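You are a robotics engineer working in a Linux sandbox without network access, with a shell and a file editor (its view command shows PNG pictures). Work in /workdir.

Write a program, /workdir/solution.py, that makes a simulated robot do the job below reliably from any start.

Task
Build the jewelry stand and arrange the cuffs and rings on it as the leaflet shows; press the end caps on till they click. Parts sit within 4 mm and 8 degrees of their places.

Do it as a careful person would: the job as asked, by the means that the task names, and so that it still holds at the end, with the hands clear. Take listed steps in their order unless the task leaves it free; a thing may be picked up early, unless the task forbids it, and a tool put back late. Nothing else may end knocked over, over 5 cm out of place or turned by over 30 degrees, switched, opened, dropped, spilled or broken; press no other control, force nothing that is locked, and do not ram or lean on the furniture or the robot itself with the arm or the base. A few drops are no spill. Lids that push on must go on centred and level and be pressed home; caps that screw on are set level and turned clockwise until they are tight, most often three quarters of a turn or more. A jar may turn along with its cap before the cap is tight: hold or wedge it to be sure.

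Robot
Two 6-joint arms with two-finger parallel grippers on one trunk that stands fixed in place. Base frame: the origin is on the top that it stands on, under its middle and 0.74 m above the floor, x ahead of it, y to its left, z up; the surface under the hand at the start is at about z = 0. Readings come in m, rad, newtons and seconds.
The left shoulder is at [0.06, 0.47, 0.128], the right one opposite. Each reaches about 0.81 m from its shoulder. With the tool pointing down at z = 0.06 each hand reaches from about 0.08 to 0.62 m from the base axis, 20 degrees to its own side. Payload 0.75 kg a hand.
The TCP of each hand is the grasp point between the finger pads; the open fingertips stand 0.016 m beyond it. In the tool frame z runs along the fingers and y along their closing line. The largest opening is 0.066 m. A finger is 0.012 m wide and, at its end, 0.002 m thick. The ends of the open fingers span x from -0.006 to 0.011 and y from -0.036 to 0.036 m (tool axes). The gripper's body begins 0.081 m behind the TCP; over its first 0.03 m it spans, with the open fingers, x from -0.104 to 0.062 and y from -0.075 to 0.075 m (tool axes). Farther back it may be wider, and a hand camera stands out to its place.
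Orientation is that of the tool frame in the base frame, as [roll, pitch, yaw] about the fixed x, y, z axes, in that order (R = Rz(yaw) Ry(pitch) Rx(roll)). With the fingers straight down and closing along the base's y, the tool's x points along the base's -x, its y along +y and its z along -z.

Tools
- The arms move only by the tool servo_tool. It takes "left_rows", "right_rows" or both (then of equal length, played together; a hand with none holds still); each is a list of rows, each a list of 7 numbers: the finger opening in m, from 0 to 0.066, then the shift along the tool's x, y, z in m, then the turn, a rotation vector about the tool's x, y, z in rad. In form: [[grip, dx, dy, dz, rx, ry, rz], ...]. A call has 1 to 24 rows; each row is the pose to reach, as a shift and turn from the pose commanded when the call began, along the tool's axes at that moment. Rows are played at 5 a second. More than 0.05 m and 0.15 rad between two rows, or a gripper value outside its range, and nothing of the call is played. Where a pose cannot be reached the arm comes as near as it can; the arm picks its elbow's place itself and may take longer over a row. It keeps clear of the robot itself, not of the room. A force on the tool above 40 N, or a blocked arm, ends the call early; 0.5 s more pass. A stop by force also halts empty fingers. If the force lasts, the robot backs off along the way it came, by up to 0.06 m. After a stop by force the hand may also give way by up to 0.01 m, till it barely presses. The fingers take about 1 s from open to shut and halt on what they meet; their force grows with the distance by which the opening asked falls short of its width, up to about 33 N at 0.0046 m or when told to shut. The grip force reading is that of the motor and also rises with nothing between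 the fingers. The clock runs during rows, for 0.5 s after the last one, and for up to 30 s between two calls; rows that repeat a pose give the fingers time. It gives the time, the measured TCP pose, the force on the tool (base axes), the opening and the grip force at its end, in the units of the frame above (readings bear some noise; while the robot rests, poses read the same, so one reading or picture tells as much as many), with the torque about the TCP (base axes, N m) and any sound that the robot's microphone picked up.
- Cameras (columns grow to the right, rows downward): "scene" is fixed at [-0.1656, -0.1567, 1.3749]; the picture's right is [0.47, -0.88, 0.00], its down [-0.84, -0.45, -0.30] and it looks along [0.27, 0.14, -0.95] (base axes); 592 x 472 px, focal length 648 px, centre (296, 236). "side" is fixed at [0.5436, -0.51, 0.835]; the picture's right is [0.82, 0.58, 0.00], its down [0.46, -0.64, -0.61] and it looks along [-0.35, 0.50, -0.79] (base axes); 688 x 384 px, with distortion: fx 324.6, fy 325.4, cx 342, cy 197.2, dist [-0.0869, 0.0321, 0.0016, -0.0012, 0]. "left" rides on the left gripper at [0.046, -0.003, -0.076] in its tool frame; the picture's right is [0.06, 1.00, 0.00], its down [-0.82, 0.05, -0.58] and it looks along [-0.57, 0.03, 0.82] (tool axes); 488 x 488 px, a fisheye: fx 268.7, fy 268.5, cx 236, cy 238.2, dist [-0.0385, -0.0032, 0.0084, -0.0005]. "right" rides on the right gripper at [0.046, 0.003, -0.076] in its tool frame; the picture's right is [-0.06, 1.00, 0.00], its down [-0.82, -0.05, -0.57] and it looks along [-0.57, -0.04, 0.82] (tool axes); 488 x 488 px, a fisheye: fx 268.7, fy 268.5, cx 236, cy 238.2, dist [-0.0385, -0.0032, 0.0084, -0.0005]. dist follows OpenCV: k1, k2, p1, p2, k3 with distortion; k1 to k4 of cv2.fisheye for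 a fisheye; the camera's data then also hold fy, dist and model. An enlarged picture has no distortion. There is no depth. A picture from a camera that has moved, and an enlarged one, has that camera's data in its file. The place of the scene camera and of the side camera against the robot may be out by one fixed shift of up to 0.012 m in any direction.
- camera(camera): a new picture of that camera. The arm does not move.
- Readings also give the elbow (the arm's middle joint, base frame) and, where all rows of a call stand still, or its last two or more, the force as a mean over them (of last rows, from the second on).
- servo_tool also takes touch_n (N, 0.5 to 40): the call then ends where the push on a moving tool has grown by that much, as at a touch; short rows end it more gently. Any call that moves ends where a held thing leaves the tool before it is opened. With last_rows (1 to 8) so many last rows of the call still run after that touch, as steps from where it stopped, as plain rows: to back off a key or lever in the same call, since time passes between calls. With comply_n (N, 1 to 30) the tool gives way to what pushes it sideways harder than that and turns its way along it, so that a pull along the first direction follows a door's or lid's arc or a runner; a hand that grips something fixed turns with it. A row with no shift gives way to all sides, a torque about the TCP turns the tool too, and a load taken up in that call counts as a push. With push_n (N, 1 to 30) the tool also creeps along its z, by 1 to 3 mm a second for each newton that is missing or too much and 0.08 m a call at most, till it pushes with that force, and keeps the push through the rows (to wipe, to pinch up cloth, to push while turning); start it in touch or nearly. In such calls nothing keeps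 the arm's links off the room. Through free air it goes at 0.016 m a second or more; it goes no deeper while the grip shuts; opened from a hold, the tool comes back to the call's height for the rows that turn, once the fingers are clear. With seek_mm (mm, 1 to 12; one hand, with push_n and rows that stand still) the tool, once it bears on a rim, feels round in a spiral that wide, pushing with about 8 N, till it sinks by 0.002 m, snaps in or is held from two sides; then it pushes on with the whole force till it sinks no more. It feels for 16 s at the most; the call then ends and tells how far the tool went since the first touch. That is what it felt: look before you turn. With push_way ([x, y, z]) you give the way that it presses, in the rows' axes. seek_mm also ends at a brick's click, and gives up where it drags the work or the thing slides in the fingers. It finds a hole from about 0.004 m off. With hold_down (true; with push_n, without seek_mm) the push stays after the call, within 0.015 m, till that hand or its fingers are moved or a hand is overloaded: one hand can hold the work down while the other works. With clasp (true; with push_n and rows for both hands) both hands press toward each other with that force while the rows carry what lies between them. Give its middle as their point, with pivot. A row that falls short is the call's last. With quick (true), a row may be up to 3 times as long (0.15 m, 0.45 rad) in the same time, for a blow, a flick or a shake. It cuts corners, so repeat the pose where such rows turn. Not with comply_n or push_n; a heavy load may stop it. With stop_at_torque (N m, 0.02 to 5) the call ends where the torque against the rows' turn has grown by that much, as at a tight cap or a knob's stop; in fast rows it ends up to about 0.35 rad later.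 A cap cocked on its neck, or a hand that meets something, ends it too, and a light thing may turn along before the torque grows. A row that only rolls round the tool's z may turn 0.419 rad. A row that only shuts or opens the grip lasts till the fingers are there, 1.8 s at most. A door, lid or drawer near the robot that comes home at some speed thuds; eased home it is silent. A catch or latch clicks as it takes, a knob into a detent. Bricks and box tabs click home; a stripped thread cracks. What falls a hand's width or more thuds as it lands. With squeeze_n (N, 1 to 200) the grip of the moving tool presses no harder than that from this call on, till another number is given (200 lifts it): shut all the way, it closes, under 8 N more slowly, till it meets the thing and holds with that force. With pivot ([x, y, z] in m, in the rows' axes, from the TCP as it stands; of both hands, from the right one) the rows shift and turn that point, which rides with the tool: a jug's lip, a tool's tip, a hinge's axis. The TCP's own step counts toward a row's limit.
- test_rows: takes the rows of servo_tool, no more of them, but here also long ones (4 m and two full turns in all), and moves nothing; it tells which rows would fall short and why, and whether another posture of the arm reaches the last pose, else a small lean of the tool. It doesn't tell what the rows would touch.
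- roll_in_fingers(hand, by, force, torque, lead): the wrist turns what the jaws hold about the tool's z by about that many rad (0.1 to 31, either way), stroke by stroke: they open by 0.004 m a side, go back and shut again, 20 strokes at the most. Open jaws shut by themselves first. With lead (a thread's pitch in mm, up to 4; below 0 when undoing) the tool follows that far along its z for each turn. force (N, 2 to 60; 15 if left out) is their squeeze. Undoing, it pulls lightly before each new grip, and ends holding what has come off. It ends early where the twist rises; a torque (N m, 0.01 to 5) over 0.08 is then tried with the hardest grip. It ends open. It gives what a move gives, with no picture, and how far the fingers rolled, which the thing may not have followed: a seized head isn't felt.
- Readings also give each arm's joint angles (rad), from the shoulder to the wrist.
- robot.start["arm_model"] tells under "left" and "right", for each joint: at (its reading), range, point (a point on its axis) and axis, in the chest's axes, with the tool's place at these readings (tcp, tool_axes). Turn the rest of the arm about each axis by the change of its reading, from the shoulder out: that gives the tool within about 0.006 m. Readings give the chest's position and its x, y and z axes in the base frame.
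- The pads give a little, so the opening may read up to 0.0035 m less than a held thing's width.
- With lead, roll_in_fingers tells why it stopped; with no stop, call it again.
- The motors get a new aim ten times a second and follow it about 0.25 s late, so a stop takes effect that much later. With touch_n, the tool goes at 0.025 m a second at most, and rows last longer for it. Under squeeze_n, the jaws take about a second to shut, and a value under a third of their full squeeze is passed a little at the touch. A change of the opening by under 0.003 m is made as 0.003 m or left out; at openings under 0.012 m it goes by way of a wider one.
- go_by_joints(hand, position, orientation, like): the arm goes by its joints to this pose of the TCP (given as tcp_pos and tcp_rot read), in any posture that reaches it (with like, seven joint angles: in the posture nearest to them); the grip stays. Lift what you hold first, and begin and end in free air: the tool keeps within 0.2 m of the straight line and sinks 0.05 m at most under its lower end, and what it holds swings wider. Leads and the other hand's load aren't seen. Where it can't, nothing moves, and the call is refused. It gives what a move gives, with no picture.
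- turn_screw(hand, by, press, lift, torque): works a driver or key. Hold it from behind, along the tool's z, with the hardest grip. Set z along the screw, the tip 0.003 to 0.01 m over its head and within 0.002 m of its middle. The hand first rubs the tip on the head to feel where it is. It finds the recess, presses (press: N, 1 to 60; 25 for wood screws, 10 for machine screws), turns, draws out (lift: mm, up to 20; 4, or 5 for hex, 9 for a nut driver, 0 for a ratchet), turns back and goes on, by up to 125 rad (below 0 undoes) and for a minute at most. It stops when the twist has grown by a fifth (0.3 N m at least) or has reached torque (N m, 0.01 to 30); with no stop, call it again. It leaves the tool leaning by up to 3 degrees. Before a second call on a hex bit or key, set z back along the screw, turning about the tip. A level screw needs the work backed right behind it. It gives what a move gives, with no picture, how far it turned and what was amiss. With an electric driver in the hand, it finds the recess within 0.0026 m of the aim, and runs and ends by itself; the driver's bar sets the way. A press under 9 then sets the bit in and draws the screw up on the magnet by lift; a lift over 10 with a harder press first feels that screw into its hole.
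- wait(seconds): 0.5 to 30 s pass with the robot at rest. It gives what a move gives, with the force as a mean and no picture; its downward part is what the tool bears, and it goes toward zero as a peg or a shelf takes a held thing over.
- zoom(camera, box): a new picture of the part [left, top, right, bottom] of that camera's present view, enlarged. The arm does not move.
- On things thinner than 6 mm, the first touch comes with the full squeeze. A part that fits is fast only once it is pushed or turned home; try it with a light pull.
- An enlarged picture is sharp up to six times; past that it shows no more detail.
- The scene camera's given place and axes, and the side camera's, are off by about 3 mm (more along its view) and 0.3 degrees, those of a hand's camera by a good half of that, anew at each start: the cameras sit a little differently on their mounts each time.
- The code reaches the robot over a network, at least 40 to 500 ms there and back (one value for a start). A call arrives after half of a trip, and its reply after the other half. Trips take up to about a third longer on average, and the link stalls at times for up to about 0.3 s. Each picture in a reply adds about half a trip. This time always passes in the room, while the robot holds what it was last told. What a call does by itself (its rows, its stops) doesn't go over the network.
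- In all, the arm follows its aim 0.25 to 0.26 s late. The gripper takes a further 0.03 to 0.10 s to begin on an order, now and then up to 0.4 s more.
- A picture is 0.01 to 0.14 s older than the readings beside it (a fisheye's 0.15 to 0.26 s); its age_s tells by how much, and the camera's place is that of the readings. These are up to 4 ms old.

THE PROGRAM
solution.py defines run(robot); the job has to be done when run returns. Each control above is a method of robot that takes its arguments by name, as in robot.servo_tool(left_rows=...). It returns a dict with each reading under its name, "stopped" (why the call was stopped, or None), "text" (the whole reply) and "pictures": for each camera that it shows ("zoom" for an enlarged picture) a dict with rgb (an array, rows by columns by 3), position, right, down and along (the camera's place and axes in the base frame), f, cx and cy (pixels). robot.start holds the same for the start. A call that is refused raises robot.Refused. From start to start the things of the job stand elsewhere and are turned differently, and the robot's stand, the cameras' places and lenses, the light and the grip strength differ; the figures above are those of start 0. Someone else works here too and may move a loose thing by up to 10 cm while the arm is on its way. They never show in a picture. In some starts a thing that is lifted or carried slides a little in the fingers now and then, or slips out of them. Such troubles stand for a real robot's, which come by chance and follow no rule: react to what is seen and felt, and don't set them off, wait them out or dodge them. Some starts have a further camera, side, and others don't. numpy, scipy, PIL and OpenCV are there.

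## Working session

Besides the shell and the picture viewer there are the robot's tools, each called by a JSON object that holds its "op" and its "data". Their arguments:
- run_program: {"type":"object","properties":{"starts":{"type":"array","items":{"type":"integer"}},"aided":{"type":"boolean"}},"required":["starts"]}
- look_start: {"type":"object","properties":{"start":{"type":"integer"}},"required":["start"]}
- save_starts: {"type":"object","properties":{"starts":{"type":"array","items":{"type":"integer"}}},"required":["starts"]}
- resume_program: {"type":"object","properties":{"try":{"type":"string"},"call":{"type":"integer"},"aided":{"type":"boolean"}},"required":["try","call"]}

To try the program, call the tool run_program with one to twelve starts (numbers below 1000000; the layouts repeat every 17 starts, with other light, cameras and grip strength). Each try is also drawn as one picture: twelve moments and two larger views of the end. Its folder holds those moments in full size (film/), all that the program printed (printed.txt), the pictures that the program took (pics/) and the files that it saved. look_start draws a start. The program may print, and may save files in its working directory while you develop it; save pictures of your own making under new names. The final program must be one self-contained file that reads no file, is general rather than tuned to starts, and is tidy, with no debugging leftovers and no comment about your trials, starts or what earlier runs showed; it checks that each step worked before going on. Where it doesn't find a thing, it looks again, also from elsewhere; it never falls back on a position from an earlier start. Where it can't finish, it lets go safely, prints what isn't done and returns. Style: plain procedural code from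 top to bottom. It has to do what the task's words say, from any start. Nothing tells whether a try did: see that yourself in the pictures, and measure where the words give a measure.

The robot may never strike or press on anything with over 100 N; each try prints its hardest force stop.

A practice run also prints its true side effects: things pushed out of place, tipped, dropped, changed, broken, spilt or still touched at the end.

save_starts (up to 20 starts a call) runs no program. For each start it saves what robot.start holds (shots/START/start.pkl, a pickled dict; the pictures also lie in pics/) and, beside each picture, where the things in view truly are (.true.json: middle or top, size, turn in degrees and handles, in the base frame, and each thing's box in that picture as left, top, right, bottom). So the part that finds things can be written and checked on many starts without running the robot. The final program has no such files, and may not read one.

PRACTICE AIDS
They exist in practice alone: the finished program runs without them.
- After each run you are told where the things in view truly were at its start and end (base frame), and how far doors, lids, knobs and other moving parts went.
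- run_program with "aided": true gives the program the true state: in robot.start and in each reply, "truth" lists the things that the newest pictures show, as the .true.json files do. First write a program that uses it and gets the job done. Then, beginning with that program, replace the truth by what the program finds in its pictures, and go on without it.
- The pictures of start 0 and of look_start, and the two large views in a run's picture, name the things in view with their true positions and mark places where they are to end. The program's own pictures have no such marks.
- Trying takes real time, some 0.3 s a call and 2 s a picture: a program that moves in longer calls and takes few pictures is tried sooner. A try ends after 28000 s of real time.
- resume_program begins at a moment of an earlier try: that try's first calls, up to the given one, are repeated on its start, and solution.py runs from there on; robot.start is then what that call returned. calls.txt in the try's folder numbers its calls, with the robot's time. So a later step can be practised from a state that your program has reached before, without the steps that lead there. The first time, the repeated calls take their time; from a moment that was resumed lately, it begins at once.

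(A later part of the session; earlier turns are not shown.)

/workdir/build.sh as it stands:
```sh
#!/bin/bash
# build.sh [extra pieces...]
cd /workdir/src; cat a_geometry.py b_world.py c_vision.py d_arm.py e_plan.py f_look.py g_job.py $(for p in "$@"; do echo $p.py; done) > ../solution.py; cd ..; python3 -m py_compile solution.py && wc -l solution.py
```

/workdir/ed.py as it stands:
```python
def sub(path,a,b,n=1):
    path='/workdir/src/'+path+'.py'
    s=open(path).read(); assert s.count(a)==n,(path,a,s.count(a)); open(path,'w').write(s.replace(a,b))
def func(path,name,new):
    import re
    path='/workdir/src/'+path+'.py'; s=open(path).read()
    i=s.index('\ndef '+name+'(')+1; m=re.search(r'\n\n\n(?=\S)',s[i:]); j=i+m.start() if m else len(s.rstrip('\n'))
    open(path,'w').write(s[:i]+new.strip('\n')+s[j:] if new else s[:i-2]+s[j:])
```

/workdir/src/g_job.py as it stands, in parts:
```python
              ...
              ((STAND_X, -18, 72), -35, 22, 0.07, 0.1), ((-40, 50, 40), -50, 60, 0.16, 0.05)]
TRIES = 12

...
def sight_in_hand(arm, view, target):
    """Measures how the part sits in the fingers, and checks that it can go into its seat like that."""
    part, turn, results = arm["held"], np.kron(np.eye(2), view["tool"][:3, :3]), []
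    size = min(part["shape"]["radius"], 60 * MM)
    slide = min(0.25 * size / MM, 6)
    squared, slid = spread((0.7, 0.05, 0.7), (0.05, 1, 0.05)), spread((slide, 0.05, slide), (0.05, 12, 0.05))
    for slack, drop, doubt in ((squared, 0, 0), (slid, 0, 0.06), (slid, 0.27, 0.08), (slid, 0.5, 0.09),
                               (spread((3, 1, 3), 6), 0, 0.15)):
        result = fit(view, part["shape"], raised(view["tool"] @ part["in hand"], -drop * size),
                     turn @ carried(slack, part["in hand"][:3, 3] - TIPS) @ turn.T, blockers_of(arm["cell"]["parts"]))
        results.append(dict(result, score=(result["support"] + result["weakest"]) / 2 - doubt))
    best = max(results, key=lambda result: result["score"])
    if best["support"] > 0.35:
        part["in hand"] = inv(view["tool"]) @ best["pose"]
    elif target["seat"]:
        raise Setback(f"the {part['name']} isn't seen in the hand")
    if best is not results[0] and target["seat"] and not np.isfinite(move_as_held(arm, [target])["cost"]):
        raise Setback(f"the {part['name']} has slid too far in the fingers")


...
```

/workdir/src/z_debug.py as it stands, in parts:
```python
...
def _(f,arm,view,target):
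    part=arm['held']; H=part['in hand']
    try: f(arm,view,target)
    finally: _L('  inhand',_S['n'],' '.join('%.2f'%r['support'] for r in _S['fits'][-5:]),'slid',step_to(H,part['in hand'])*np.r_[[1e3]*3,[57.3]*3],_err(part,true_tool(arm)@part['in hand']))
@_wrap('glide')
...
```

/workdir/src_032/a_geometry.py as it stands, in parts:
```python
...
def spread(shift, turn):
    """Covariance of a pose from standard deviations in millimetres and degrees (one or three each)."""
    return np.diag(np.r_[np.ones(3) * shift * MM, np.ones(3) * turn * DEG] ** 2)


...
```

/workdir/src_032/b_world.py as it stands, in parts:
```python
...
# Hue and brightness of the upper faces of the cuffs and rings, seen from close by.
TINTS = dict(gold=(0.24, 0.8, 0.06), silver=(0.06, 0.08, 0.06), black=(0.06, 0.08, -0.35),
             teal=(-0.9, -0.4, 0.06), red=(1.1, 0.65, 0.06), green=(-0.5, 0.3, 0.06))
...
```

```bash
cd /workdir; cat > e3.py <<'E'
from ed import *
sub('g_job','TRIES = 12','TRIES = 16')
sub('g_job','''(slid, 0.27, 0.08), (slid, 0.5, 0.09),
                               (spread((3, 1, 3), 6), 0, 0.15)):''','''(slid, 0.27, 0.08), (slid, 0.5, 0.09),
                               (slid, 0.75, 0.1), (spread((3, 1, 3), 6), 0, 0.15)):''')
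sub('b_world','black=(0.06, 0.08, -0.35)','black=(0.06, 0.08, -0.52)')
sub('z_debug',"_S['fits'][-5:]","_S['fits'][-6:]")
E
python3 e3.py; ./build.sh z_debug; cp -r src src_036; grep -ah " tint " runs/03[0-4]*/log.txt | awk '{print $3,$4,$7}' | sort -k1,2 -k3n | awk '{k=$1" "$2; if(!(k in lo)) lo[k]=$3; hi[k]=$3; n[k]++} END{for(k in lo) print k,lo[k],hi[k],n[k]}' | sort
```

```text
2186 solution.py
black cuff -0.66 -0.18 39
gold cuff -0.26 0.31 55
gold ring -0.44 0.68 37
green ring -0.63 0.19 36
red ring -0.68 0.14 36
silver cuff -0.59 0.30 47
silver ring -0.19 0.58 38
teal cuff -0.29 0.10 37
```

```bash
cd /workdir; grep -a " tint \(black\|silver\) cuff" runs/03[0-4]*/log.txt | awk '{print $NF,$4,$1}' | sort -n | awk '{printf "%s %s %s | ", $1,$2,substr($3,6,13)} END{print ""}'
```

```text
-0.66 cuff 034_start1087 | -0.59 cuff 031_start1062 | -0.59 cuff 034_start1097 | -0.55 cuff 031_start1070 | -0.54 cuff 031_start1060 | -0.53 cuff 032_start1077 | -0.51 cuff 034_start1094 | -0.45 cuff 032_start1076 | -0.43 cuff 032_start1081 | -0.42 cuff 031_start1054 | -0.41 cuff 034_start1088 | -0.39 cuff 031_start1068 | -0.38 cuff 032_start1078 | -0.38 cuff 032_start1080 | -0.38 cuff 032_start1085 | -0.38 cuff 034_start1093 | -0.37 cuff 034_start1092 | -0.36 cuff 031_start1073 | -0.36 cuff 034_start1097 | -0.34 cuff 032_start1079 | -0.33 cuff 034_start1096 | -0.32 cuff 031_start1071 | -0.32 cuff 032_start1075 | -0.30 cuff 031_start1062 | -0.30 cuff 031_start1073 | -0.30 cuff 034_start1090 | -0.28 cuff 032_start1078 | -0.28 cuff 032_start1084 | -0.27 cuff 031_start1069 | -0.27 cuff 034_start1095 | -0.26 cuff 031_start1074 | -0.25 cuff 031_start1072 | -0.25 cuff 032_start1083 | -0.25 cuff 034_start1089 | -0.24 cuff 031_start1067 | -0.23 cuff 031_start1066 | -0.23 cuff 032_start1082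 | -0.22 cuff 034_start1091 | -0.22 cuff 034_start1099 | -0.18 cuff 032_start1086 | -0.18 cuff 034_start1097 | -0.14 cuff 032_start1078 | -0.10 cuff 034_start1095 | -0.05 cuff 031_start1069 | -0.01 cuff 034_start1087 | 0.00 cuff 031_start1074 | 0.01 cuff 031_start1070 | 0.02 cuff 032_start1080 | 0.03 cuff 031_start1066 | 0.05 cuff 031_start1071 | 0.06 cuff 032_start1081 | 0.06 cuff 032_start1083 | 0.06 cuff 034_start1091 | 0.07 cuff 031_start1072 | 0.08 cuff 034_start1089 | 0.09 cuff 031_start1060 | 0.09 cuff 032_start1077 | 0.11 cuff 031_start1074 | 0.11 cuff 034_start1092 | 0.11 cuff 034_start1094 | 0.12 cuff 031_start1062 | 0.12 cuff 032_start1079 | 0.12 cuff 032_start1081 | 0.14 cuff 032_start1075 | 0.14 cuff 034_start1091 | 0.14 cuff 034_start1096 | 0.16 cuff 031_start1054 | 0.17 cuff 032_start1084 | 0.17 cuff 034_start1090 | 0.19 cuff 031_start1069 | 0.19 cuff 032_start1078 | 0.19 cuff 034_start1088 | 0.20 cuff 031_start1067 | 0.20 cuff 031_start1068 | 0.20 cuff 031_start1073 | 0.20 cuff 032_start1082 | 0.21 cuff 034_start1095 | 0.22 cuff 031_start1073 | 0.23 cuff 032_start1086 | 0.24 cuff 034_start1099 | 0.26 cuff 032_start1076 | 0.27 cuff 034_start1093 | 0.28 cuff 032_start1085 | 0.30 cuff 032_start1080 | 0.30 cuff 034_start1097 | 0.30 cuff 034_start1097 | 
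```

{"op": "run_program", "data": {"starts": [1106,1107,1108,1100,1101,1102,1103,1104,1105,1109,1110,1098], "aided": true}}

```text
start 1106: the program ran to its end; ended at 1704 s after 848 calls; force stops 0; side effects: none; picture: runs/036_start1106/film.png
truly, at the start (base frame, m): walnut upright middle [0.349, 0.213, 0.064], turned -122.0 degrees; walnut upright middle [0.28, 0.272, 0.027], turned 10.0 degrees; velvet bar middle [0.346, 0.354, 0.025], turned 159.0 degrees; gold cuff middle [0.318, -0.344, 0.033], turned 30.0 degrees; silver cuff middle [0.177, -0.214, 0.033], turned 162.0 degrees; black cuff middle [0.135, -0.065, 0.028], turned -109.0 degrees; teal cuff middle [0.134, -0.003, 0.028], turned 106.0 degrees; ring cone middle [0.4, -0.17, 0.047], turned -90.0 degrees; ring cone middle [0.4, -0.225, 0.047], turned -90.0 degrees; gold ring middle [0.02, -0.205, 0.005], turned -98.0 degrees; red ring middle [0.248, -0.162, 0.014], turned 28.0 degrees; silver ring middle [0.082, 0.099, 0.005], turned 54.0 degrees; green ring middle [0.17, -0.368, 0.014], turned -62.0 degrees; pink earring dish middle [0.103, -0.154, 0.013], turned 128.0 degrees; brass end cap middle [0.146, 0.262, 0.016], turned 21.0 degrees; brass end cap middle [0.174, 0.333, 0.016], turned 68.0 degrees
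truly, at the end (base frame, m): walnut upright middle [0.36, -0.076, 0.071], turned -90.0 degrees; walnut upright middle [0.36, 0.096, 0.071], turned -90.0 degrees; velvet bar middle [0.361, 0.01, 0.098], turned -90.0 degrees; gold cuff middle [0.361, 0.064, 0.093], turned -90.0 degrees; silver cuff middle [0.361, 0.028, 0.093], turned 90.0 degrees; black cuff middle [0.361, -0.008, 0.093], turned 90.0 degrees; teal cuff middle [0.361, -0.045, 0.093], turned 90.0 degrees; ring cone middle [0.283, -0.07, 0.049], turned -109.0 degrees; ring cone middle [0.283, -0.015, 0.049], turned -141.0 degrees; gold ring middle [0.284, -0.014, 0.034], turned 127.0 degrees; red ring middle [0.282, -0.016, 0.043], turned -139.0 degrees; silver ring middle [0.282, -0.071, 0.034], turned 9.0 degrees; green ring middle [0.283, -0.069, 0.043], turned 73.0 degrees; pink earring dish middle [0.289, 0.071, 0.029], turned -66.0 degrees; brass end cap middle [0.36, -0.076, 0.123], turned -89.0 degrees; brass end cap middle [0.36, 0.096, 0.123], turned -90.0 degrees
Done: both caps clicked, and all parts are in their places.

start 1107: the program ran to its end; ended at 1482 s after 915 calls; force stops 0; side effects: none; picture: runs/036_start1107/film.png
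truly, at the start (base frame, m): walnut upright middle [0.275, 0.137, 0.064], turned -175.0 degrees; walnut upright middle [0.13, 0.296, 0.018], turned 81.0 degrees; velvet bar middle [0.385, 0.366, 0.025], turned 155.0 degrees; gold cuff middle [0.309, -0.203, 0.033], turned -24.0 degrees; silver cuff middle [0.156, 0.04, 0.024], turned -154.0 degrees; black cuff middle [0.461, -0.285, 0.033], turned -171.0 degrees; teal cuff middle [0.204, -0.237, 0.033], turned -178.0 degrees; ring cone middle [0.45, -0.17, 0.047], turned -90.0 degrees; ring cone middle [0.45, -0.225, 0.047], turned -90.0 degrees; gold ring middle [0.175, -0.395, 0.005], turned 69.0 degrees; red ring middle [0.098, -0.194, 0.005], turned -3.0 degrees; silver ring middle [0.172, -0.072, 0.005], turned 14.0 degrees; green ring middle [0.417, -0.222, 0.014], turned -85.0 degrees; pink earring dish middle [0.254, -0.081, 0.022], turned 86.0 degrees; brass end cap middle [0.375, 0.16, 0.016], turned 3.0 degrees; brass end cap middle [0.254, 0.335, 0.016], turned -17.0 degrees
truly, at the end (base frame, m): walnut upright middle [0.41, -0.076, 0.071], turned 90.0 degrees; walnut upright middle [0.41, 0.096, 0.071], turned -90.0 degrees; velvet bar middle [0.41, 0.009, 0.098], turned -90.0 degrees; gold cuff middle [0.412, 0.065, 0.093], turned 90.0 degrees; silver cuff middle [0.411, 0.027, 0.093], turned -90.0 degrees; black cuff middle [0.412, -0.009, 0.093], turned -89.0 degrees; teal cuff middle [0.411, -0.044, 0.093], turned -90.0 degrees; ring cone middle [0.333, -0.07, 0.049], turned -109.0 degrees; ring cone middle [0.333, -0.015, 0.049], turned -138.0 degrees; gold ring middle [0.333, -0.016, 0.034], turned -144.0 degrees; red ring middle [0.333, -0.014, 0.043], turned -108.0 degrees; silver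 ring middle [0.333, -0.07, 0.034], turned -40.0 degrees; green ring middle [0.333, -0.07, 0.043], turned -128.0 degrees; pink earring dish middle [0.338, 0.07, 0.029], turned 112.0 degrees; brass end cap middle [0.41, 0.096, 0.123], turned 90.0 degrees; brass end cap middle [0.41, -0.076, 0.123], turned 90.0 degrees
Setback: the right arm was stopped: stopped in row 10 (right hand): the held thing left the tool; the commanded pose is now the measured one
Done: both caps clicked, and all parts are in their places.

start 1108: the program ran to its end; ended at 3796 s after 1885 calls; force stops 0; side effects: none; picture: runs/036_start1108/film.png
truly, at the start (base frame, m): walnut upright middle [0.442, 0.389, 0.064], turned -38.0 degrees; walnut upright middle [0.112, 0.279, 0.008], turned 19.0 degrees; velvet bar middle [0.36, 0.305, 0.025], turned -90.0 degrees; gold cuff middle [0.221, -0.003, 0.033], turned -130.0 degrees; silver cuff middle [0.415, -0.216, 0.033], turned -2.0 degrees; black cuff middle [0.277, -0.117, 0.033], turned -26.0 degrees; teal cuff middle [0.29, -0.263, 0.033], turned -90.0 degrees; ring cone middle [0.45, -0.12, 0.047], turned -90.0 degrees; ring cone middle [0.45, -0.175, 0.047], turned -90.0 degrees; gold ring middle [0.287, -0.344, 0.005], turned 177.0 degrees; red ring middle [0.292, -0.191, 0.014], turned 134.0 degrees; silver ring middle [0.188, -0.138, 0.014], turned 138.0 degrees; green ring middle [0.211, -0.296, 0.014], turned -177.0 degrees; pink earring dish middle [0.174, 0.17, 0.019], turned 153.0 degrees; brass end cap middle [0.209, 0.067, 0.016], turned 47.0 degrees; brass end cap middle [0.235, 0.323, 0.016], turned 81.0 degrees
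truly, at the end (base frame, m): walnut upright middle [0.41, -0.026, 0.071], turned -90.0 degrees; walnut upright middle [0.411, 0.145, 0.071], turned 90.0 degrees; velvet bar middle [0.41, 0.059, 0.098], turned -90.0 degrees; gold cuff middle [0.412, 0.114, 0.093], turned -90.0 degrees; silver cuff middle [0.411, 0.078, 0.093], turned -90.0 degrees; black cuff middle [0.411, 0.041, 0.093], turned 90.0 degrees; teal cuff middle [0.411, 0.005, 0.093], turned 90.0 degrees; ring cone middle [0.333, -0.02, 0.049], turned -105.0 degrees; ring cone middle [0.332, 0.033, 0.049], turned -128.0 degrees; gold ring middle [0.332, 0.035, 0.034], turned -80.0 degrees; red ring middle [0.332, 0.032, 0.043], turned -1.0 degrees; silver ring middle [0.332, -0.021, 0.034], turned -124.0 degrees; green ring middle [0.333, -0.02, 0.043], turned -125.0 degrees; pink earring dish middle [0.34, 0.119, 0.029], turned -51.0 degrees; brass end cap middle [0.411, 0.145, 0.123], turned -90.0 degrees; brass end cap middle [0.41, -0.026, 0.123], turned -89.0 degrees
solution.py:2004: UserWarning: Gimbal lock detected. Setting third angle to zero since it is not possible to uniquely determine all angles.
  f=globals()[name]; globals()[name]=lambda *a,**k:w(f,*a,**k)
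Setback: the right arm was stopped: stopped in row 17 (right hand): the held thing left the tool; the commanded pose is now the measured one
Setback: no way to take the gold cap
Setback: no way to take the gold cap
Setback: the gold cap isn't where it was
Setback: no way to take the gold cap
Setback: the left hand has met something
Setback: no way to take the gold cap
Setback: the gold cap isn't where it was
Setback: the gold cap isn't where it was
Setback: the gold cap isn't where it was
Setback: no gold cap is in sight
Setback: the gold cap doesn't go in
Setback: the gold cap lies the other way round
Setback: the right arm was stopped: stopped in row 5 (right hand): the held thing left the tool; the commanded pose is now the measured one
Done: both caps clicked, and all parts are in their places.

start 1100: the program ran to its end; ended at 1533 s after 979 calls; force stops 0; side effects: none; picture: runs/036_start1100/film.png
truly, at the start (base frame, m): walnut upright middle [0.374, 0.235, 0.03], turned 179.0 degrees; walnut upright middle [0.261, 0.33, 0.017], turned 0.0 degrees; velvet bar middle [0.317, 0.369, 0.025], turned -2.0 degrees; gold cuff middle [0.306, -0.288, 0.033], turned -148.0 degrees; silver cuff middle [0.392, -0.273, 0.033], turned 168.0 degrees; black cuff middle [0.147, -0.208, 0.024], turned 150.0 degrees; teal cuff middle [0.286, -0.379, 0.028], turned 45.0 degrees; ring cone middle [0.45, -0.17, 0.047], turned -90.0 degrees; ring cone middle [0.45, -0.225, 0.047], turned -90.0 degrees; gold ring middle [0.236, -0.245, 0.014], turned 41.0 degrees; red ring middle [0.193, -0.16, 0.014], turned -109.0 degrees; silver ring middle [0.468, -0.342, 0.014], turned -92.0 degrees; green ring middle [0.146, -0.118, 0.005], turned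 76.0 degrees; pink earring dish middle [0.241, -0.049, 0.022], turned -26.0 degrees; brass end cap middle [0.235, 0.193, 0.016], turned -15.0 degrees; brass end cap middle [0.201, 0.289, 0.016], turned -131.0 degrees
truly, at the end (base frame, m): walnut upright middle [0.41, -0.075, 0.071], turned -90.0 degrees; walnut upright middle [0.41, 0.096, 0.071], turned 90.0 degrees; velvet bar middle [0.411, 0.01, 0.098], turned 90.0 degrees; gold cuff middle [0.411, 0.065, 0.093], turned -90.0 degrees; silver cuff middle [0.41, 0.029, 0.093], turned -88.0 degrees; black cuff middle [0.411, -0.008, 0.093], turned -90.0 degrees; teal cuff middle [0.411, -0.045, 0.093], turned -90.0 degrees; ring cone middle [0.333, -0.07, 0.049], turned -107.0 degrees; ring cone middle [0.333, -0.015, 0.049], turned -138.0 degrees; gold ring middle [0.333, -0.015, 0.034], turned -77.0 degrees; red ring middle [0.334, -0.013, 0.043], turned 179.0 degrees; silver ring middle [0.333, -0.069, 0.034], turned 43.0 degrees; green ring middle [0.332, -0.069, 0.043], turned 62.0 degrees; pink earring dish middle [0.339, 0.069, 0.029], turned 5.0 degrees; brass end cap middle [0.41, 0.096, 0.123], turned -90.0 degrees; brass end cap middle [0.41, -0.075, 0.123], turned 90.0 degrees
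Done: both caps clicked, and all parts are in their places.

start 1101: the program ran to its end; ended at 1351 s after 788 calls; force stops 0; side effects: none; picture: runs/036_start1101/film.png
truly, at the start (base frame, m): walnut upright middle [0.204, 0.262, 0.064], turned -75.0 degrees; walnut upright middle [0.284, 0.398, 0.064], turned 87.0 degrees; velvet bar middle [0.36, 0.305, 0.025], turned -90.0 degrees; gold cuff middle [0.385, -0.151, 0.033], turned -73.0 degrees; silver cuff middle [0.235, 0.187, 0.033], turned 36.0 degrees; black cuff middle [0.273, -0.083, 0.033], turned -179.0 degrees; teal cuff middle [0.192, -0.152, 0.028], turned -94.0 degrees; ring cone middle [0.45, -0.12, 0.047], turned -90.0 degrees; ring cone middle [0.45, -0.175, 0.047], turned -90.0 degrees; gold ring middle [0.187, -0.28, 0.014], turned 42.0 degrees; red ring middle [0.301, -0.32, 0.014], turned -32.0 degrees; silver ring middle [0.434, -0.316, 0.014], turned 121.0 degrees; green ring middle [0.474, -0.211, 0.014], turned -97.0 degrees; pink earring dish middle [0.174, 0.057, 0.019], turned -152.0 degrees; brass end cap middle [0.163, 0.189, 0.012], turned -81.0 degrees; brass end cap middle [0.228, 0.404, 0.016], turned -54.0 degrees
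truly, at the end (base frame, m): walnut upright middle [0.41, 0.146, 0.071], turned -90.0 degrees; walnut upright middle [0.409, -0.026, 0.071], turned -90.0 degrees; velvet bar middle [0.409, 0.059, 0.098], turned -90.0 degrees; gold cuff middle [0.41, 0.113, 0.093], turned -90.0 degrees; silver cuff middle [0.41, 0.079, 0.093], turned -90.0 degrees; black cuff middle [0.411, 0.042, 0.093], turned -90.0 degrees; teal cuff middle [0.411, 0.005, 0.093], turned 90.0 degrees; ring cone middle [0.333, -0.02, 0.049], turned -106.0 degrees; ring cone middle [0.333, 0.035, 0.049], turned -132.0 degrees; gold ring middle [0.333, 0.036, 0.034], turned -166.0 degrees; red ring middle [0.332, 0.035, 0.043], turned 131.0 degrees; silver ring middle [0.333, -0.019, 0.034], turned 169.0 degrees; green ring middle [0.333, -0.021, 0.043], turned 100.0 degrees; pink earring dish middle [0.339, 0.119, 0.029], turned -7.0 degrees; brass end cap middle [0.409, -0.026, 0.123], turned 91.0 degrees; brass end cap middle [0.41, 0.146, 0.123], turned -90.0 degrees
Done: both caps clicked, and all parts are in their places.

start 1102: the program ran to its end; ended at 1579 s after 852 calls; force stops 0; side effects: none; picture: runs/036_start1102/film.png
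truly, at the start (base frame, m): walnut upright middle [0.188, 0.187, 0.064], turned 0.0 degrees; walnut upright middle [0.232, 0.361, 0.064], turned -106.0 degrees; velvet bar middle [0.36, 0.255, 0.025], turned -90.0 degrees; gold cuff middle [0.414, -0.371, 0.028], turned -159.0 degrees; silver cuff middle [0.157, -0.206, 0.024], turned 95.0 degrees; black cuff middle [0.213, -0.357, 0.033], turned -71.0 degrees; teal cuff middle [0.278, -0.251, 0.033], turned 89.0 degrees; ring cone middle [0.45, -0.17, 0.047], turned -90.0 degrees; ring cone middle [0.45, -0.225, 0.047], turned -90.0 degrees; gold ring middle [0.221, 0.113, 0.014], turned 22.0 degrees; red ring middle [0.385, -0.237, 0.014], turned -177.0 degrees; silver ring middle [0.177, -0.115, 0.01], turned 72.0 degrees; green ring middle [0.292, -0.217, 0.014], turned -101.0 degrees; pink earring dish middle [0.196, -0.035, 0.022], turned 102.0 degrees; brass end cap middle [0.188, 0.288, 0.016], turned -67.0 degrees; brass end cap middle [0.404, 0.359, 0.016], turned -168.0 degrees
truly, at the end (base frame, m): walnut upright middle [0.41, -0.076, 0.071], turned -90.0 degrees; walnut upright middle [0.411, 0.095, 0.071], turned 90.0 degrees; velvet bar middle [0.411, 0.009, 0.098], turned -90.0 degrees; gold cuff middle [0.41, 0.064, 0.093], turned -90.0 degrees; silver cuff middle [0.409, 0.027, 0.093], turned -90.0 degrees; black cuff middle [0.409, -0.008, 0.093], turned 90.0 degrees; teal cuff middle [0.409, -0.045, 0.093], turned -90.0 degrees; ring cone middle [0.333, -0.07, 0.049], turned -106.0 degrees; ring cone middle [0.332, -0.016, 0.049], turned -140.0 degrees; gold ring middle [0.332, -0.015, 0.034], turned -67.0 degrees; red ring middle [0.331, -0.017, 0.043], turned 151.0 degrees; silver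 ring middle [0.332, -0.07, 0.034], turned -64.0 degrees; green ring middle [0.332, -0.07, 0.043], turned 3.0 degrees; pink earring dish middle [0.339, 0.069, 0.029], turned 147.0 degrees; brass end cap middle [0.411, 0.095, 0.123], turned -90.0 degrees; brass end cap middle [0.41, -0.076, 0.123], turned -90.0 degrees
Setback: as the gold cap lies, there is no room for the fingers
Done: both caps clicked, and all parts are in their places.

start 1103: the program ran to its end; ended at 1467 s after 905 calls; force stops 0; side effects: none; picture: runs/036_start1103/film.png
truly, at the start (base frame, m): walnut upright middle [0.398, 0.313, 0.064], turned 170.0 degrees; walnut upright middle [0.333, 0.3, 0.064], turned 166.0 degrees; velvet bar middle [0.059, 0.139, 0.016], turned 98.0 degrees; gold cuff middle [0.21, -0.256, 0.033], turned -120.0 degrees; silver cuff middle [0.268, -0.318, 0.028], turned 173.0 degrees; black cuff middle [0.159, -0.021, 0.024], turned 86.0 degrees; teal cuff middle [0.395, -0.341, 0.028], turned -40.0 degrees; ring cone middle [0.45, -0.12, 0.047], turned -90.0 degrees; ring cone middle [0.45, -0.175, 0.047], turned -90.0 degrees; gold ring middle [0.46, -0.26, 0.014], turned 7.0 degrees; red ring middle [0.331, -0.125, 0.014], turned -167.0 degrees; silver ring middle [0.24, -0.122, 0.014], turned -166.0 degrees; green ring middle [0.447, -0.21, 0.014], turned 16.0 degrees; pink earring dish middle [0.246, 0.013, 0.022], turned 93.0 degrees; brass end cap middle [0.243, -0.052, 0.016], turned -70.0 degrees; brass end cap middle [0.257, 0.38, 0.016], turned 168.0 degrees
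truly, at the end (base frame, m): walnut upright middle [0.41, -0.026, 0.071], turned 90.0 degrees; walnut upright middle [0.41, 0.146, 0.071], turned 90.0 degrees; velvet bar middle [0.41, 0.059, 0.098], turned -90.0 degrees; gold cuff middle [0.412, 0.115, 0.093], turned -90.0 degrees; silver cuff middle [0.412, 0.078, 0.093], turned -90.0 degrees; black cuff middle [0.411, 0.043, 0.093], turned 90.0 degrees; teal cuff middle [0.411, 0.006, 0.093], turned -90.0 degrees; ring cone middle [0.333, -0.02, 0.049], turned -107.0 degrees; ring cone middle [0.333, 0.035, 0.049], turned -180.0 degrees; gold ring middle [0.333, 0.034, 0.034], turned -96.0 degrees; red ring middle [0.333, 0.036, 0.043], turned 87.0 degrees; silver ring middle [0.333, -0.02, 0.034], turned -119.0 degrees; green ring middle [0.334, -0.02, 0.043], turned -118.0 degrees; pink earring dish middle [0.34, 0.12, 0.029], turned 77.0 degrees; brass end cap middle [0.41, -0.026, 0.123], turned -90.0 degrees; brass end cap middle [0.41, 0.146, 0.123], turned 90.0 degrees
Setback: the silver cuff isn't where it was
Done: both caps clicked, and all parts are in their places.

start 1104: the program ran to its end; ended at 1409 s after 898 calls; force stops 0; side effects: none; picture: runs/036_start1104/film.png
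truly, at the start (base frame, m): walnut upright middle [0.289, 0.284, 0.064], turned 162.0 degrees; walnut upright middle [0.439, 0.141, 0.035], turned -168.0 degrees; velvet bar middle [0.363, 0.318, 0.025], turned -93.0 degrees; gold cuff middle [0.181, -0.166, 0.028], turned 120.0 degrees; silver cuff middle [0.427, -0.34, 0.033], turned 54.0 degrees; black cuff middle [0.22, -0.367, 0.033], turned -162.0 degrees; teal cuff middle [0.287, -0.308, 0.033], turned -2.0 degrees; ring cone middle [0.45, -0.22, 0.047], turned -90.0 degrees; ring cone middle [0.45, -0.275, 0.047], turned -90.0 degrees; gold ring middle [0.219, -0.304, 0.014], turned 162.0 degrees; red ring middle [0.412, -0.287, 0.014], turned 87.0 degrees; silver ring middle [0.349, -0.436, 0.01], turned 67.0 degrees; green ring middle [0.283, -0.207, 0.014], turned -73.0 degrees; pink earring dish middle [0.159, -0.285, 0.013], turned -81.0 degrees; brass end cap middle [0.148, 0.033, 0.007], turned 61.0 degrees; brass end cap middle [0.176, 0.175, 0.013], turned 48.0 degrees
truly, at the end (base frame, m): walnut upright middle [0.41, -0.126, 0.071], turned -91.0 degrees; walnut upright middle [0.41, 0.046, 0.071], turned 90.0 degrees; velvet bar middle [0.41, -0.041, 0.098], turned 90.0 degrees; gold cuff middle [0.409, 0.015, 0.093], turned -90.0 degrees; silver cuff middle [0.408, -0.023, 0.093], turned -90.0 degrees; black cuff middle [0.409, -0.057, 0.093], turned 90.0 degrees; teal cuff middle [0.41, -0.093, 0.093], turned -90.0 degrees; ring cone middle [0.333, -0.12, 0.049], turned -109.0 degrees; ring cone middle [0.333, -0.064, 0.049], turned -152.0 degrees; gold ring middle [0.332, -0.063, 0.034], turned 143.0 degrees; red ring middle [0.333, -0.065, 0.043], turned 87.0 degrees; silver ring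 middle [0.332, -0.12, 0.034], turned -158.0 degrees; green ring middle [0.333, -0.12, 0.043], turned 76.0 degrees; pink earring dish middle [0.34, 0.021, 0.029], turned 88.0 degrees; brass end cap middle [0.41, -0.126, 0.123], turned 89.0 degrees; brass end cap middle [0.41, 0.046, 0.123], turned 90.0 degrees
solution.py:2004: UserWarning: Gimbal lock detected. Setting third angle to zero since it is not possible to uniquely determine all angles.
  f=globals()[name]; globals()[name]=lambda *a,**k:w(f,*a,**k)
Done: both caps clicked, and all parts are in their places.

start 1105: the program ran to its end; ended at 1355 s after 869 calls; force stops 0; side effects: none; picture: runs/036_start1105/film.png
truly, at the start (base frame, m): walnut upright middle [0.299, 0.368, 0.064], turned 59.0 degrees; walnut upright middle [0.433, 0.373, 0.064], turned 38.0 degrees; velvet bar middle [0.36, 0.305, 0.025], turned -90.0 degrees; gold cuff middle [0.356, -0.174, 0.033], turned -170.0 degrees; silver cuff middle [0.269, 0.055, 0.033], turned -164.0 degrees; black cuff middle [0.315, -0.197, 0.033], turned 0.0 degrees; teal cuff middle [0.17, -0.197, 0.028], turned 108.0 degrees; ring cone middle [0.45, -0.12, 0.047], turned -90.0 degrees; ring cone middle [0.45, -0.175, 0.047], turned -90.0 degrees; gold ring middle [0.335, -0.289, 0.014], turned -168.0 degrees; red ring middle [0.446, -0.309, 0.014], turned -136.0 degrees; silver ring middle [0.152, 0.01, 0.005], turned 13.0 degrees; green ring middle [0.173, -0.25, 0.005], turned -41.0 degrees; pink earring dish middle [0.251, 0.257, 0.022], turned -106.0 degrees; brass end cap middle [0.163, 0.239, 0.012], turned 133.0 degrees; brass end cap middle [0.216, 0.347, 0.016], turned 165.0 degrees
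truly, at the end (base frame, m): walnut upright middle [0.41, -0.026, 0.071], turned 90.0 degrees; walnut upright middle [0.41, 0.145, 0.071], turned -90.0 degrees; velvet bar middle [0.41, 0.059, 0.098], turned -90.0 degrees; gold cuff middle [0.408, 0.114, 0.093], turned -90.0 degrees; silver cuff middle [0.409, 0.079, 0.093], turned 90.0 degrees; black cuff middle [0.408, 0.042, 0.093], turned -90.0 degrees; teal cuff middle [0.409, 0.005, 0.093], turned -90.0 degrees; ring cone middle [0.333, -0.02, 0.049], turned -107.0 degrees; ring cone middle [0.333, 0.035, 0.049], turned -119.0 degrees; gold ring middle [0.333, 0.033, 0.034], turned 43.0 degrees; red ring middle [0.332, 0.034, 0.043], turned 105.0 degrees; silver ring middle [0.332, -0.021, 0.034], turned -105.0 degrees; green ring middle [0.333, -0.019, 0.043], turned -83.0 degrees; pink earring dish middle [0.339, 0.119, 0.029], turned 14.0 degrees; brass end cap middle [0.41, 0.145, 0.123], turned -90.0 degrees; brass end cap middle [0.41, -0.026, 0.123], turned -89.0 degrees
Setback: the left arm was stopped: stopped in row 9 (left hand): the held thing left the tool; the commanded pose is now the measured one
Done: both caps clicked, and all parts are in their places.

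start 1109: the program ran to its end; ended at 1511 s after 776 calls; force stops 0; side effects: none; picture: runs/036_start1109/film.png
truly, at the start (base frame, m): walnut upright middle [0.352, 0.314, 0.064], turned 180.0 degrees; walnut upright middle [0.139, 0.313, 0.064], turned 119.0 degrees; velvet bar middle [0.233, 0.357, 0.025], turned 97.0 degrees; gold cuff middle [0.159, -0.194, 0.033], turned 13.0 degrees; silver cuff middle [0.163, -0.091, 0.033], turned -54.0 degrees; black cuff middle [0.383, -0.373, 0.033], turned 117.0 degrees; teal cuff middle [0.11, 0.024, 0.024], turned -22.0 degrees; ring cone middle [0.4, -0.17, 0.047], turned -90.0 degrees; ring cone middle [0.4, -0.225, 0.047], turned -90.0 degrees; gold ring middle [0.35, -0.165, 0.014], turned -117.0 degrees; red ring middle [0.121, -0.278, 0.005], turned 72.0 degrees; silver ring middle [0.2, -0.375, 0.014], turned 150.0 degrees; green ring middle [0.399, -0.278, 0.014], turned 88.0 degrees; pink earring dish middle [0.173, 0.112, 0.022], turned 119.0 degrees; brass end cap middle [0.095, -0.049, 0.007], turned 58.0 degrees; brass end cap middle [0.162, 0.229, 0.016], turned 143.0 degrees
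truly, at the end (base frame, m): walnut upright middle [0.36, 0.095, 0.071], turned 90.0 degrees; walnut upright middle [0.36, -0.076, 0.071], turned -90.0 degrees; velvet bar middle [0.36, 0.01, 0.098], turned -90.0 degrees; gold cuff middle [0.361, 0.065, 0.093], turned -90.0 degrees; silver cuff middle [0.362, 0.028, 0.093], turned -90.0 degrees; black cuff middle [0.361, -0.009, 0.093], turned 90.0 degrees; teal cuff middle [0.361, -0.044, 0.093], turned -90.0 degrees; ring cone middle [0.283, -0.07, 0.049], turned -107.0 degrees; ring cone middle [0.283, -0.015, 0.049], turned -136.0 degrees; gold ring middle [0.283, -0.016, 0.034], turned -72.0 degrees; red ring middle [0.283, -0.016, 0.043], turned 72.0 degrees; silver ring middle [0.284, -0.069, 0.034], turned -58.0 degrees; green ring middle [0.284, -0.071, 0.043], turned 134.0 degrees; pink earring dish middle [0.29, 0.069, 0.029], turned -1.0 degrees; brass end cap middle [0.36, -0.076, 0.123], turned 90.0 degrees; brass end cap middle [0.36, 0.095, 0.123], turned 90.0 degrees
Done: both caps clicked, and all parts are in their places.

start 1110: the program ran to its end; ended at 1489 s after 958 calls; force stops 0; side effects: none; picture: runs/036_start1110/film.png
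truly, at the start (base frame, m): walnut upright middle [0.122, 0.046, 0.008], turned -13.0 degrees; walnut upright middle [0.293, 0.215, 0.064], turned -56.0 degrees; velvet bar middle [0.252, 0.278, 0.025], turned -7.0 degrees; gold cuff middle [0.227, 0.037, 0.033], turned -9.0 degrees; silver cuff middle [0.222, -0.339, 0.028], turned -131.0 degrees; black cuff middle [0.459, -0.228, 0.033], turned 118.0 degrees; teal cuff middle [0.338, -0.309, 0.033], turned -66.0 degrees; ring cone middle [0.45, -0.12, 0.047], turned -90.0 degrees; ring cone middle [0.45, -0.175, 0.047], turned -90.0 degrees; gold ring middle [0.189, -0.259, 0.014], turned 12.0 degrees; red ring middle [0.3, -0.192, 0.014], turned 62.0 degrees; silver ring middle [0.134, 0.005, 0.005], turned -175.0 degrees; green ring middle [0.395, -0.158, 0.014], turned 162.0 degrees; pink earring dish middle [0.201, -0.182, 0.022], turned 24.0 degrees; brass end cap middle [0.214, -0.041, 0.016], turned -69.0 degrees; brass end cap middle [0.199, 0.367, 0.016], turned 51.0 degrees
truly, at the end (base frame, m): walnut upright middle [0.41, 0.146, 0.071], turned 90.0 degrees; walnut upright middle [0.41, -0.026, 0.071], turned -90.0 degrees; velvet bar middle [0.41, 0.06, 0.098], turned 90.0 degrees; gold cuff middle [0.408, 0.115, 0.093], turned -90.0 degrees; silver cuff middle [0.408, 0.076, 0.093], turned 91.0 degrees; black cuff middle [0.409, 0.043, 0.093], turned 90.0 degrees; teal cuff middle [0.409, 0.006, 0.093], turned 90.0 degrees; ring cone middle [0.333, -0.02, 0.049], turned -109.0 degrees; ring cone middle [0.332, 0.034, 0.049], turned -128.0 degrees; gold ring middle [0.333, 0.035, 0.034], turned 148.0 degrees; red ring middle [0.331, 0.033, 0.043], turned -102.0 degrees; silver ring middle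 [0.332, -0.018, 0.034], turned 95.0 degrees; green ring middle [0.334, -0.021, 0.043], turned -63.0 degrees; pink earring dish middle [0.338, 0.119, 0.029], turned 115.0 degrees; brass end cap middle [0.41, -0.026, 0.123], turned -91.0 degrees; brass end cap middle [0.41, 0.146, 0.123], turned -90.0 degrees
solution.py:2004: UserWarning: Gimbal lock detected. Setting third angle to zero since it is not possible to uniquely determine all angles.
  f=globals()[name]; globals()[name]=lambda *a,**k:w(f,*a,**k)
Done: both caps clicked, and all parts are in their places.

start 1098: the program ran to its end; ended at 1713 s after 924 calls; force stops 0; side effects: none; picture: runs/036_start1098/film.png
truly, at the start (base frame, m): walnut upright middle [0.305, 0.368, 0.064], turned 8.0 degrees; walnut upright middle [0.253, 0.068, 0.064], turned -11.0 degrees; velvet bar middle [0.171, 0.249, 0.023], turned -122.0 degrees; gold cuff middle [0.411, -0.394, 0.028], turned -169.0 degrees; silver cuff middle [0.282, -0.247, 0.033], turned 172.0 degrees; black cuff middle [0.297, -0.353, 0.033], turned 95.0 degrees; teal cuff middle [0.202, -0.049, 0.033], turned -134.0 degrees; ring cone middle [0.45, -0.17, 0.047], turned -90.0 degrees; ring cone middle [0.45, -0.225, 0.047], turned -90.0 degrees; gold ring middle [0.455, -0.298, 0.014], turned -44.0 degrees; red ring middle [0.221, -0.24, 0.014], turned -70.0 degrees; silver ring middle [0.335, -0.194, 0.014], turned -68.0 degrees; green ring middle [0.196, 0.019, 0.014], turned 24.0 degrees; pink earring dish middle [0.179, -0.144, 0.021], turned -74.0 degrees; brass end cap middle [0.161, 0.082, 0.007], turned -152.0 degrees; brass end cap middle [0.397, 0.37, 0.016], turned 171.0 degrees
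truly, at the end (base frame, m): walnut upright middle [0.41, 0.096, 0.071], turned 90.0 degrees; walnut upright middle [0.41, -0.076, 0.071], turned -90.0 degrees; velvet bar middle [0.411, 0.011, 0.098], turned 90.0 degrees; gold cuff middle [0.411, 0.064, 0.093], turned 90.0 degrees; silver cuff middle [0.411, 0.027, 0.093], turned 90.0 degrees; black cuff middle [0.411, -0.008, 0.093], turned -90.0 degrees; teal cuff middle [0.411, -0.044, 0.093], turned 90.0 degrees; ring cone middle [0.333, -0.069, 0.049], turned -106.0 degrees; ring cone middle [0.333, -0.015, 0.049], turned -136.0 degrees; gold ring middle [0.333, -0.016, 0.034], turned -31.0 degrees; red ring middle [0.332, -0.014, 0.043], turned -55.0 degrees; silver ring middle [0.332, -0.07, 0.034], turned 54.0 degrees; green ring middle [0.333, -0.069, 0.043], turned 99.0 degrees; pink earring dish middle [0.339, 0.07, 0.029], turned 137.0 degrees; brass end cap middle [0.41, -0.076, 0.123], turned -90.0 degrees; brass end cap middle [0.41, 0.096, 0.123], turned 90.0 degrees
Setback: the velvet bar isn't where it was
Done: both caps clicked, and all parts are in their places.
```

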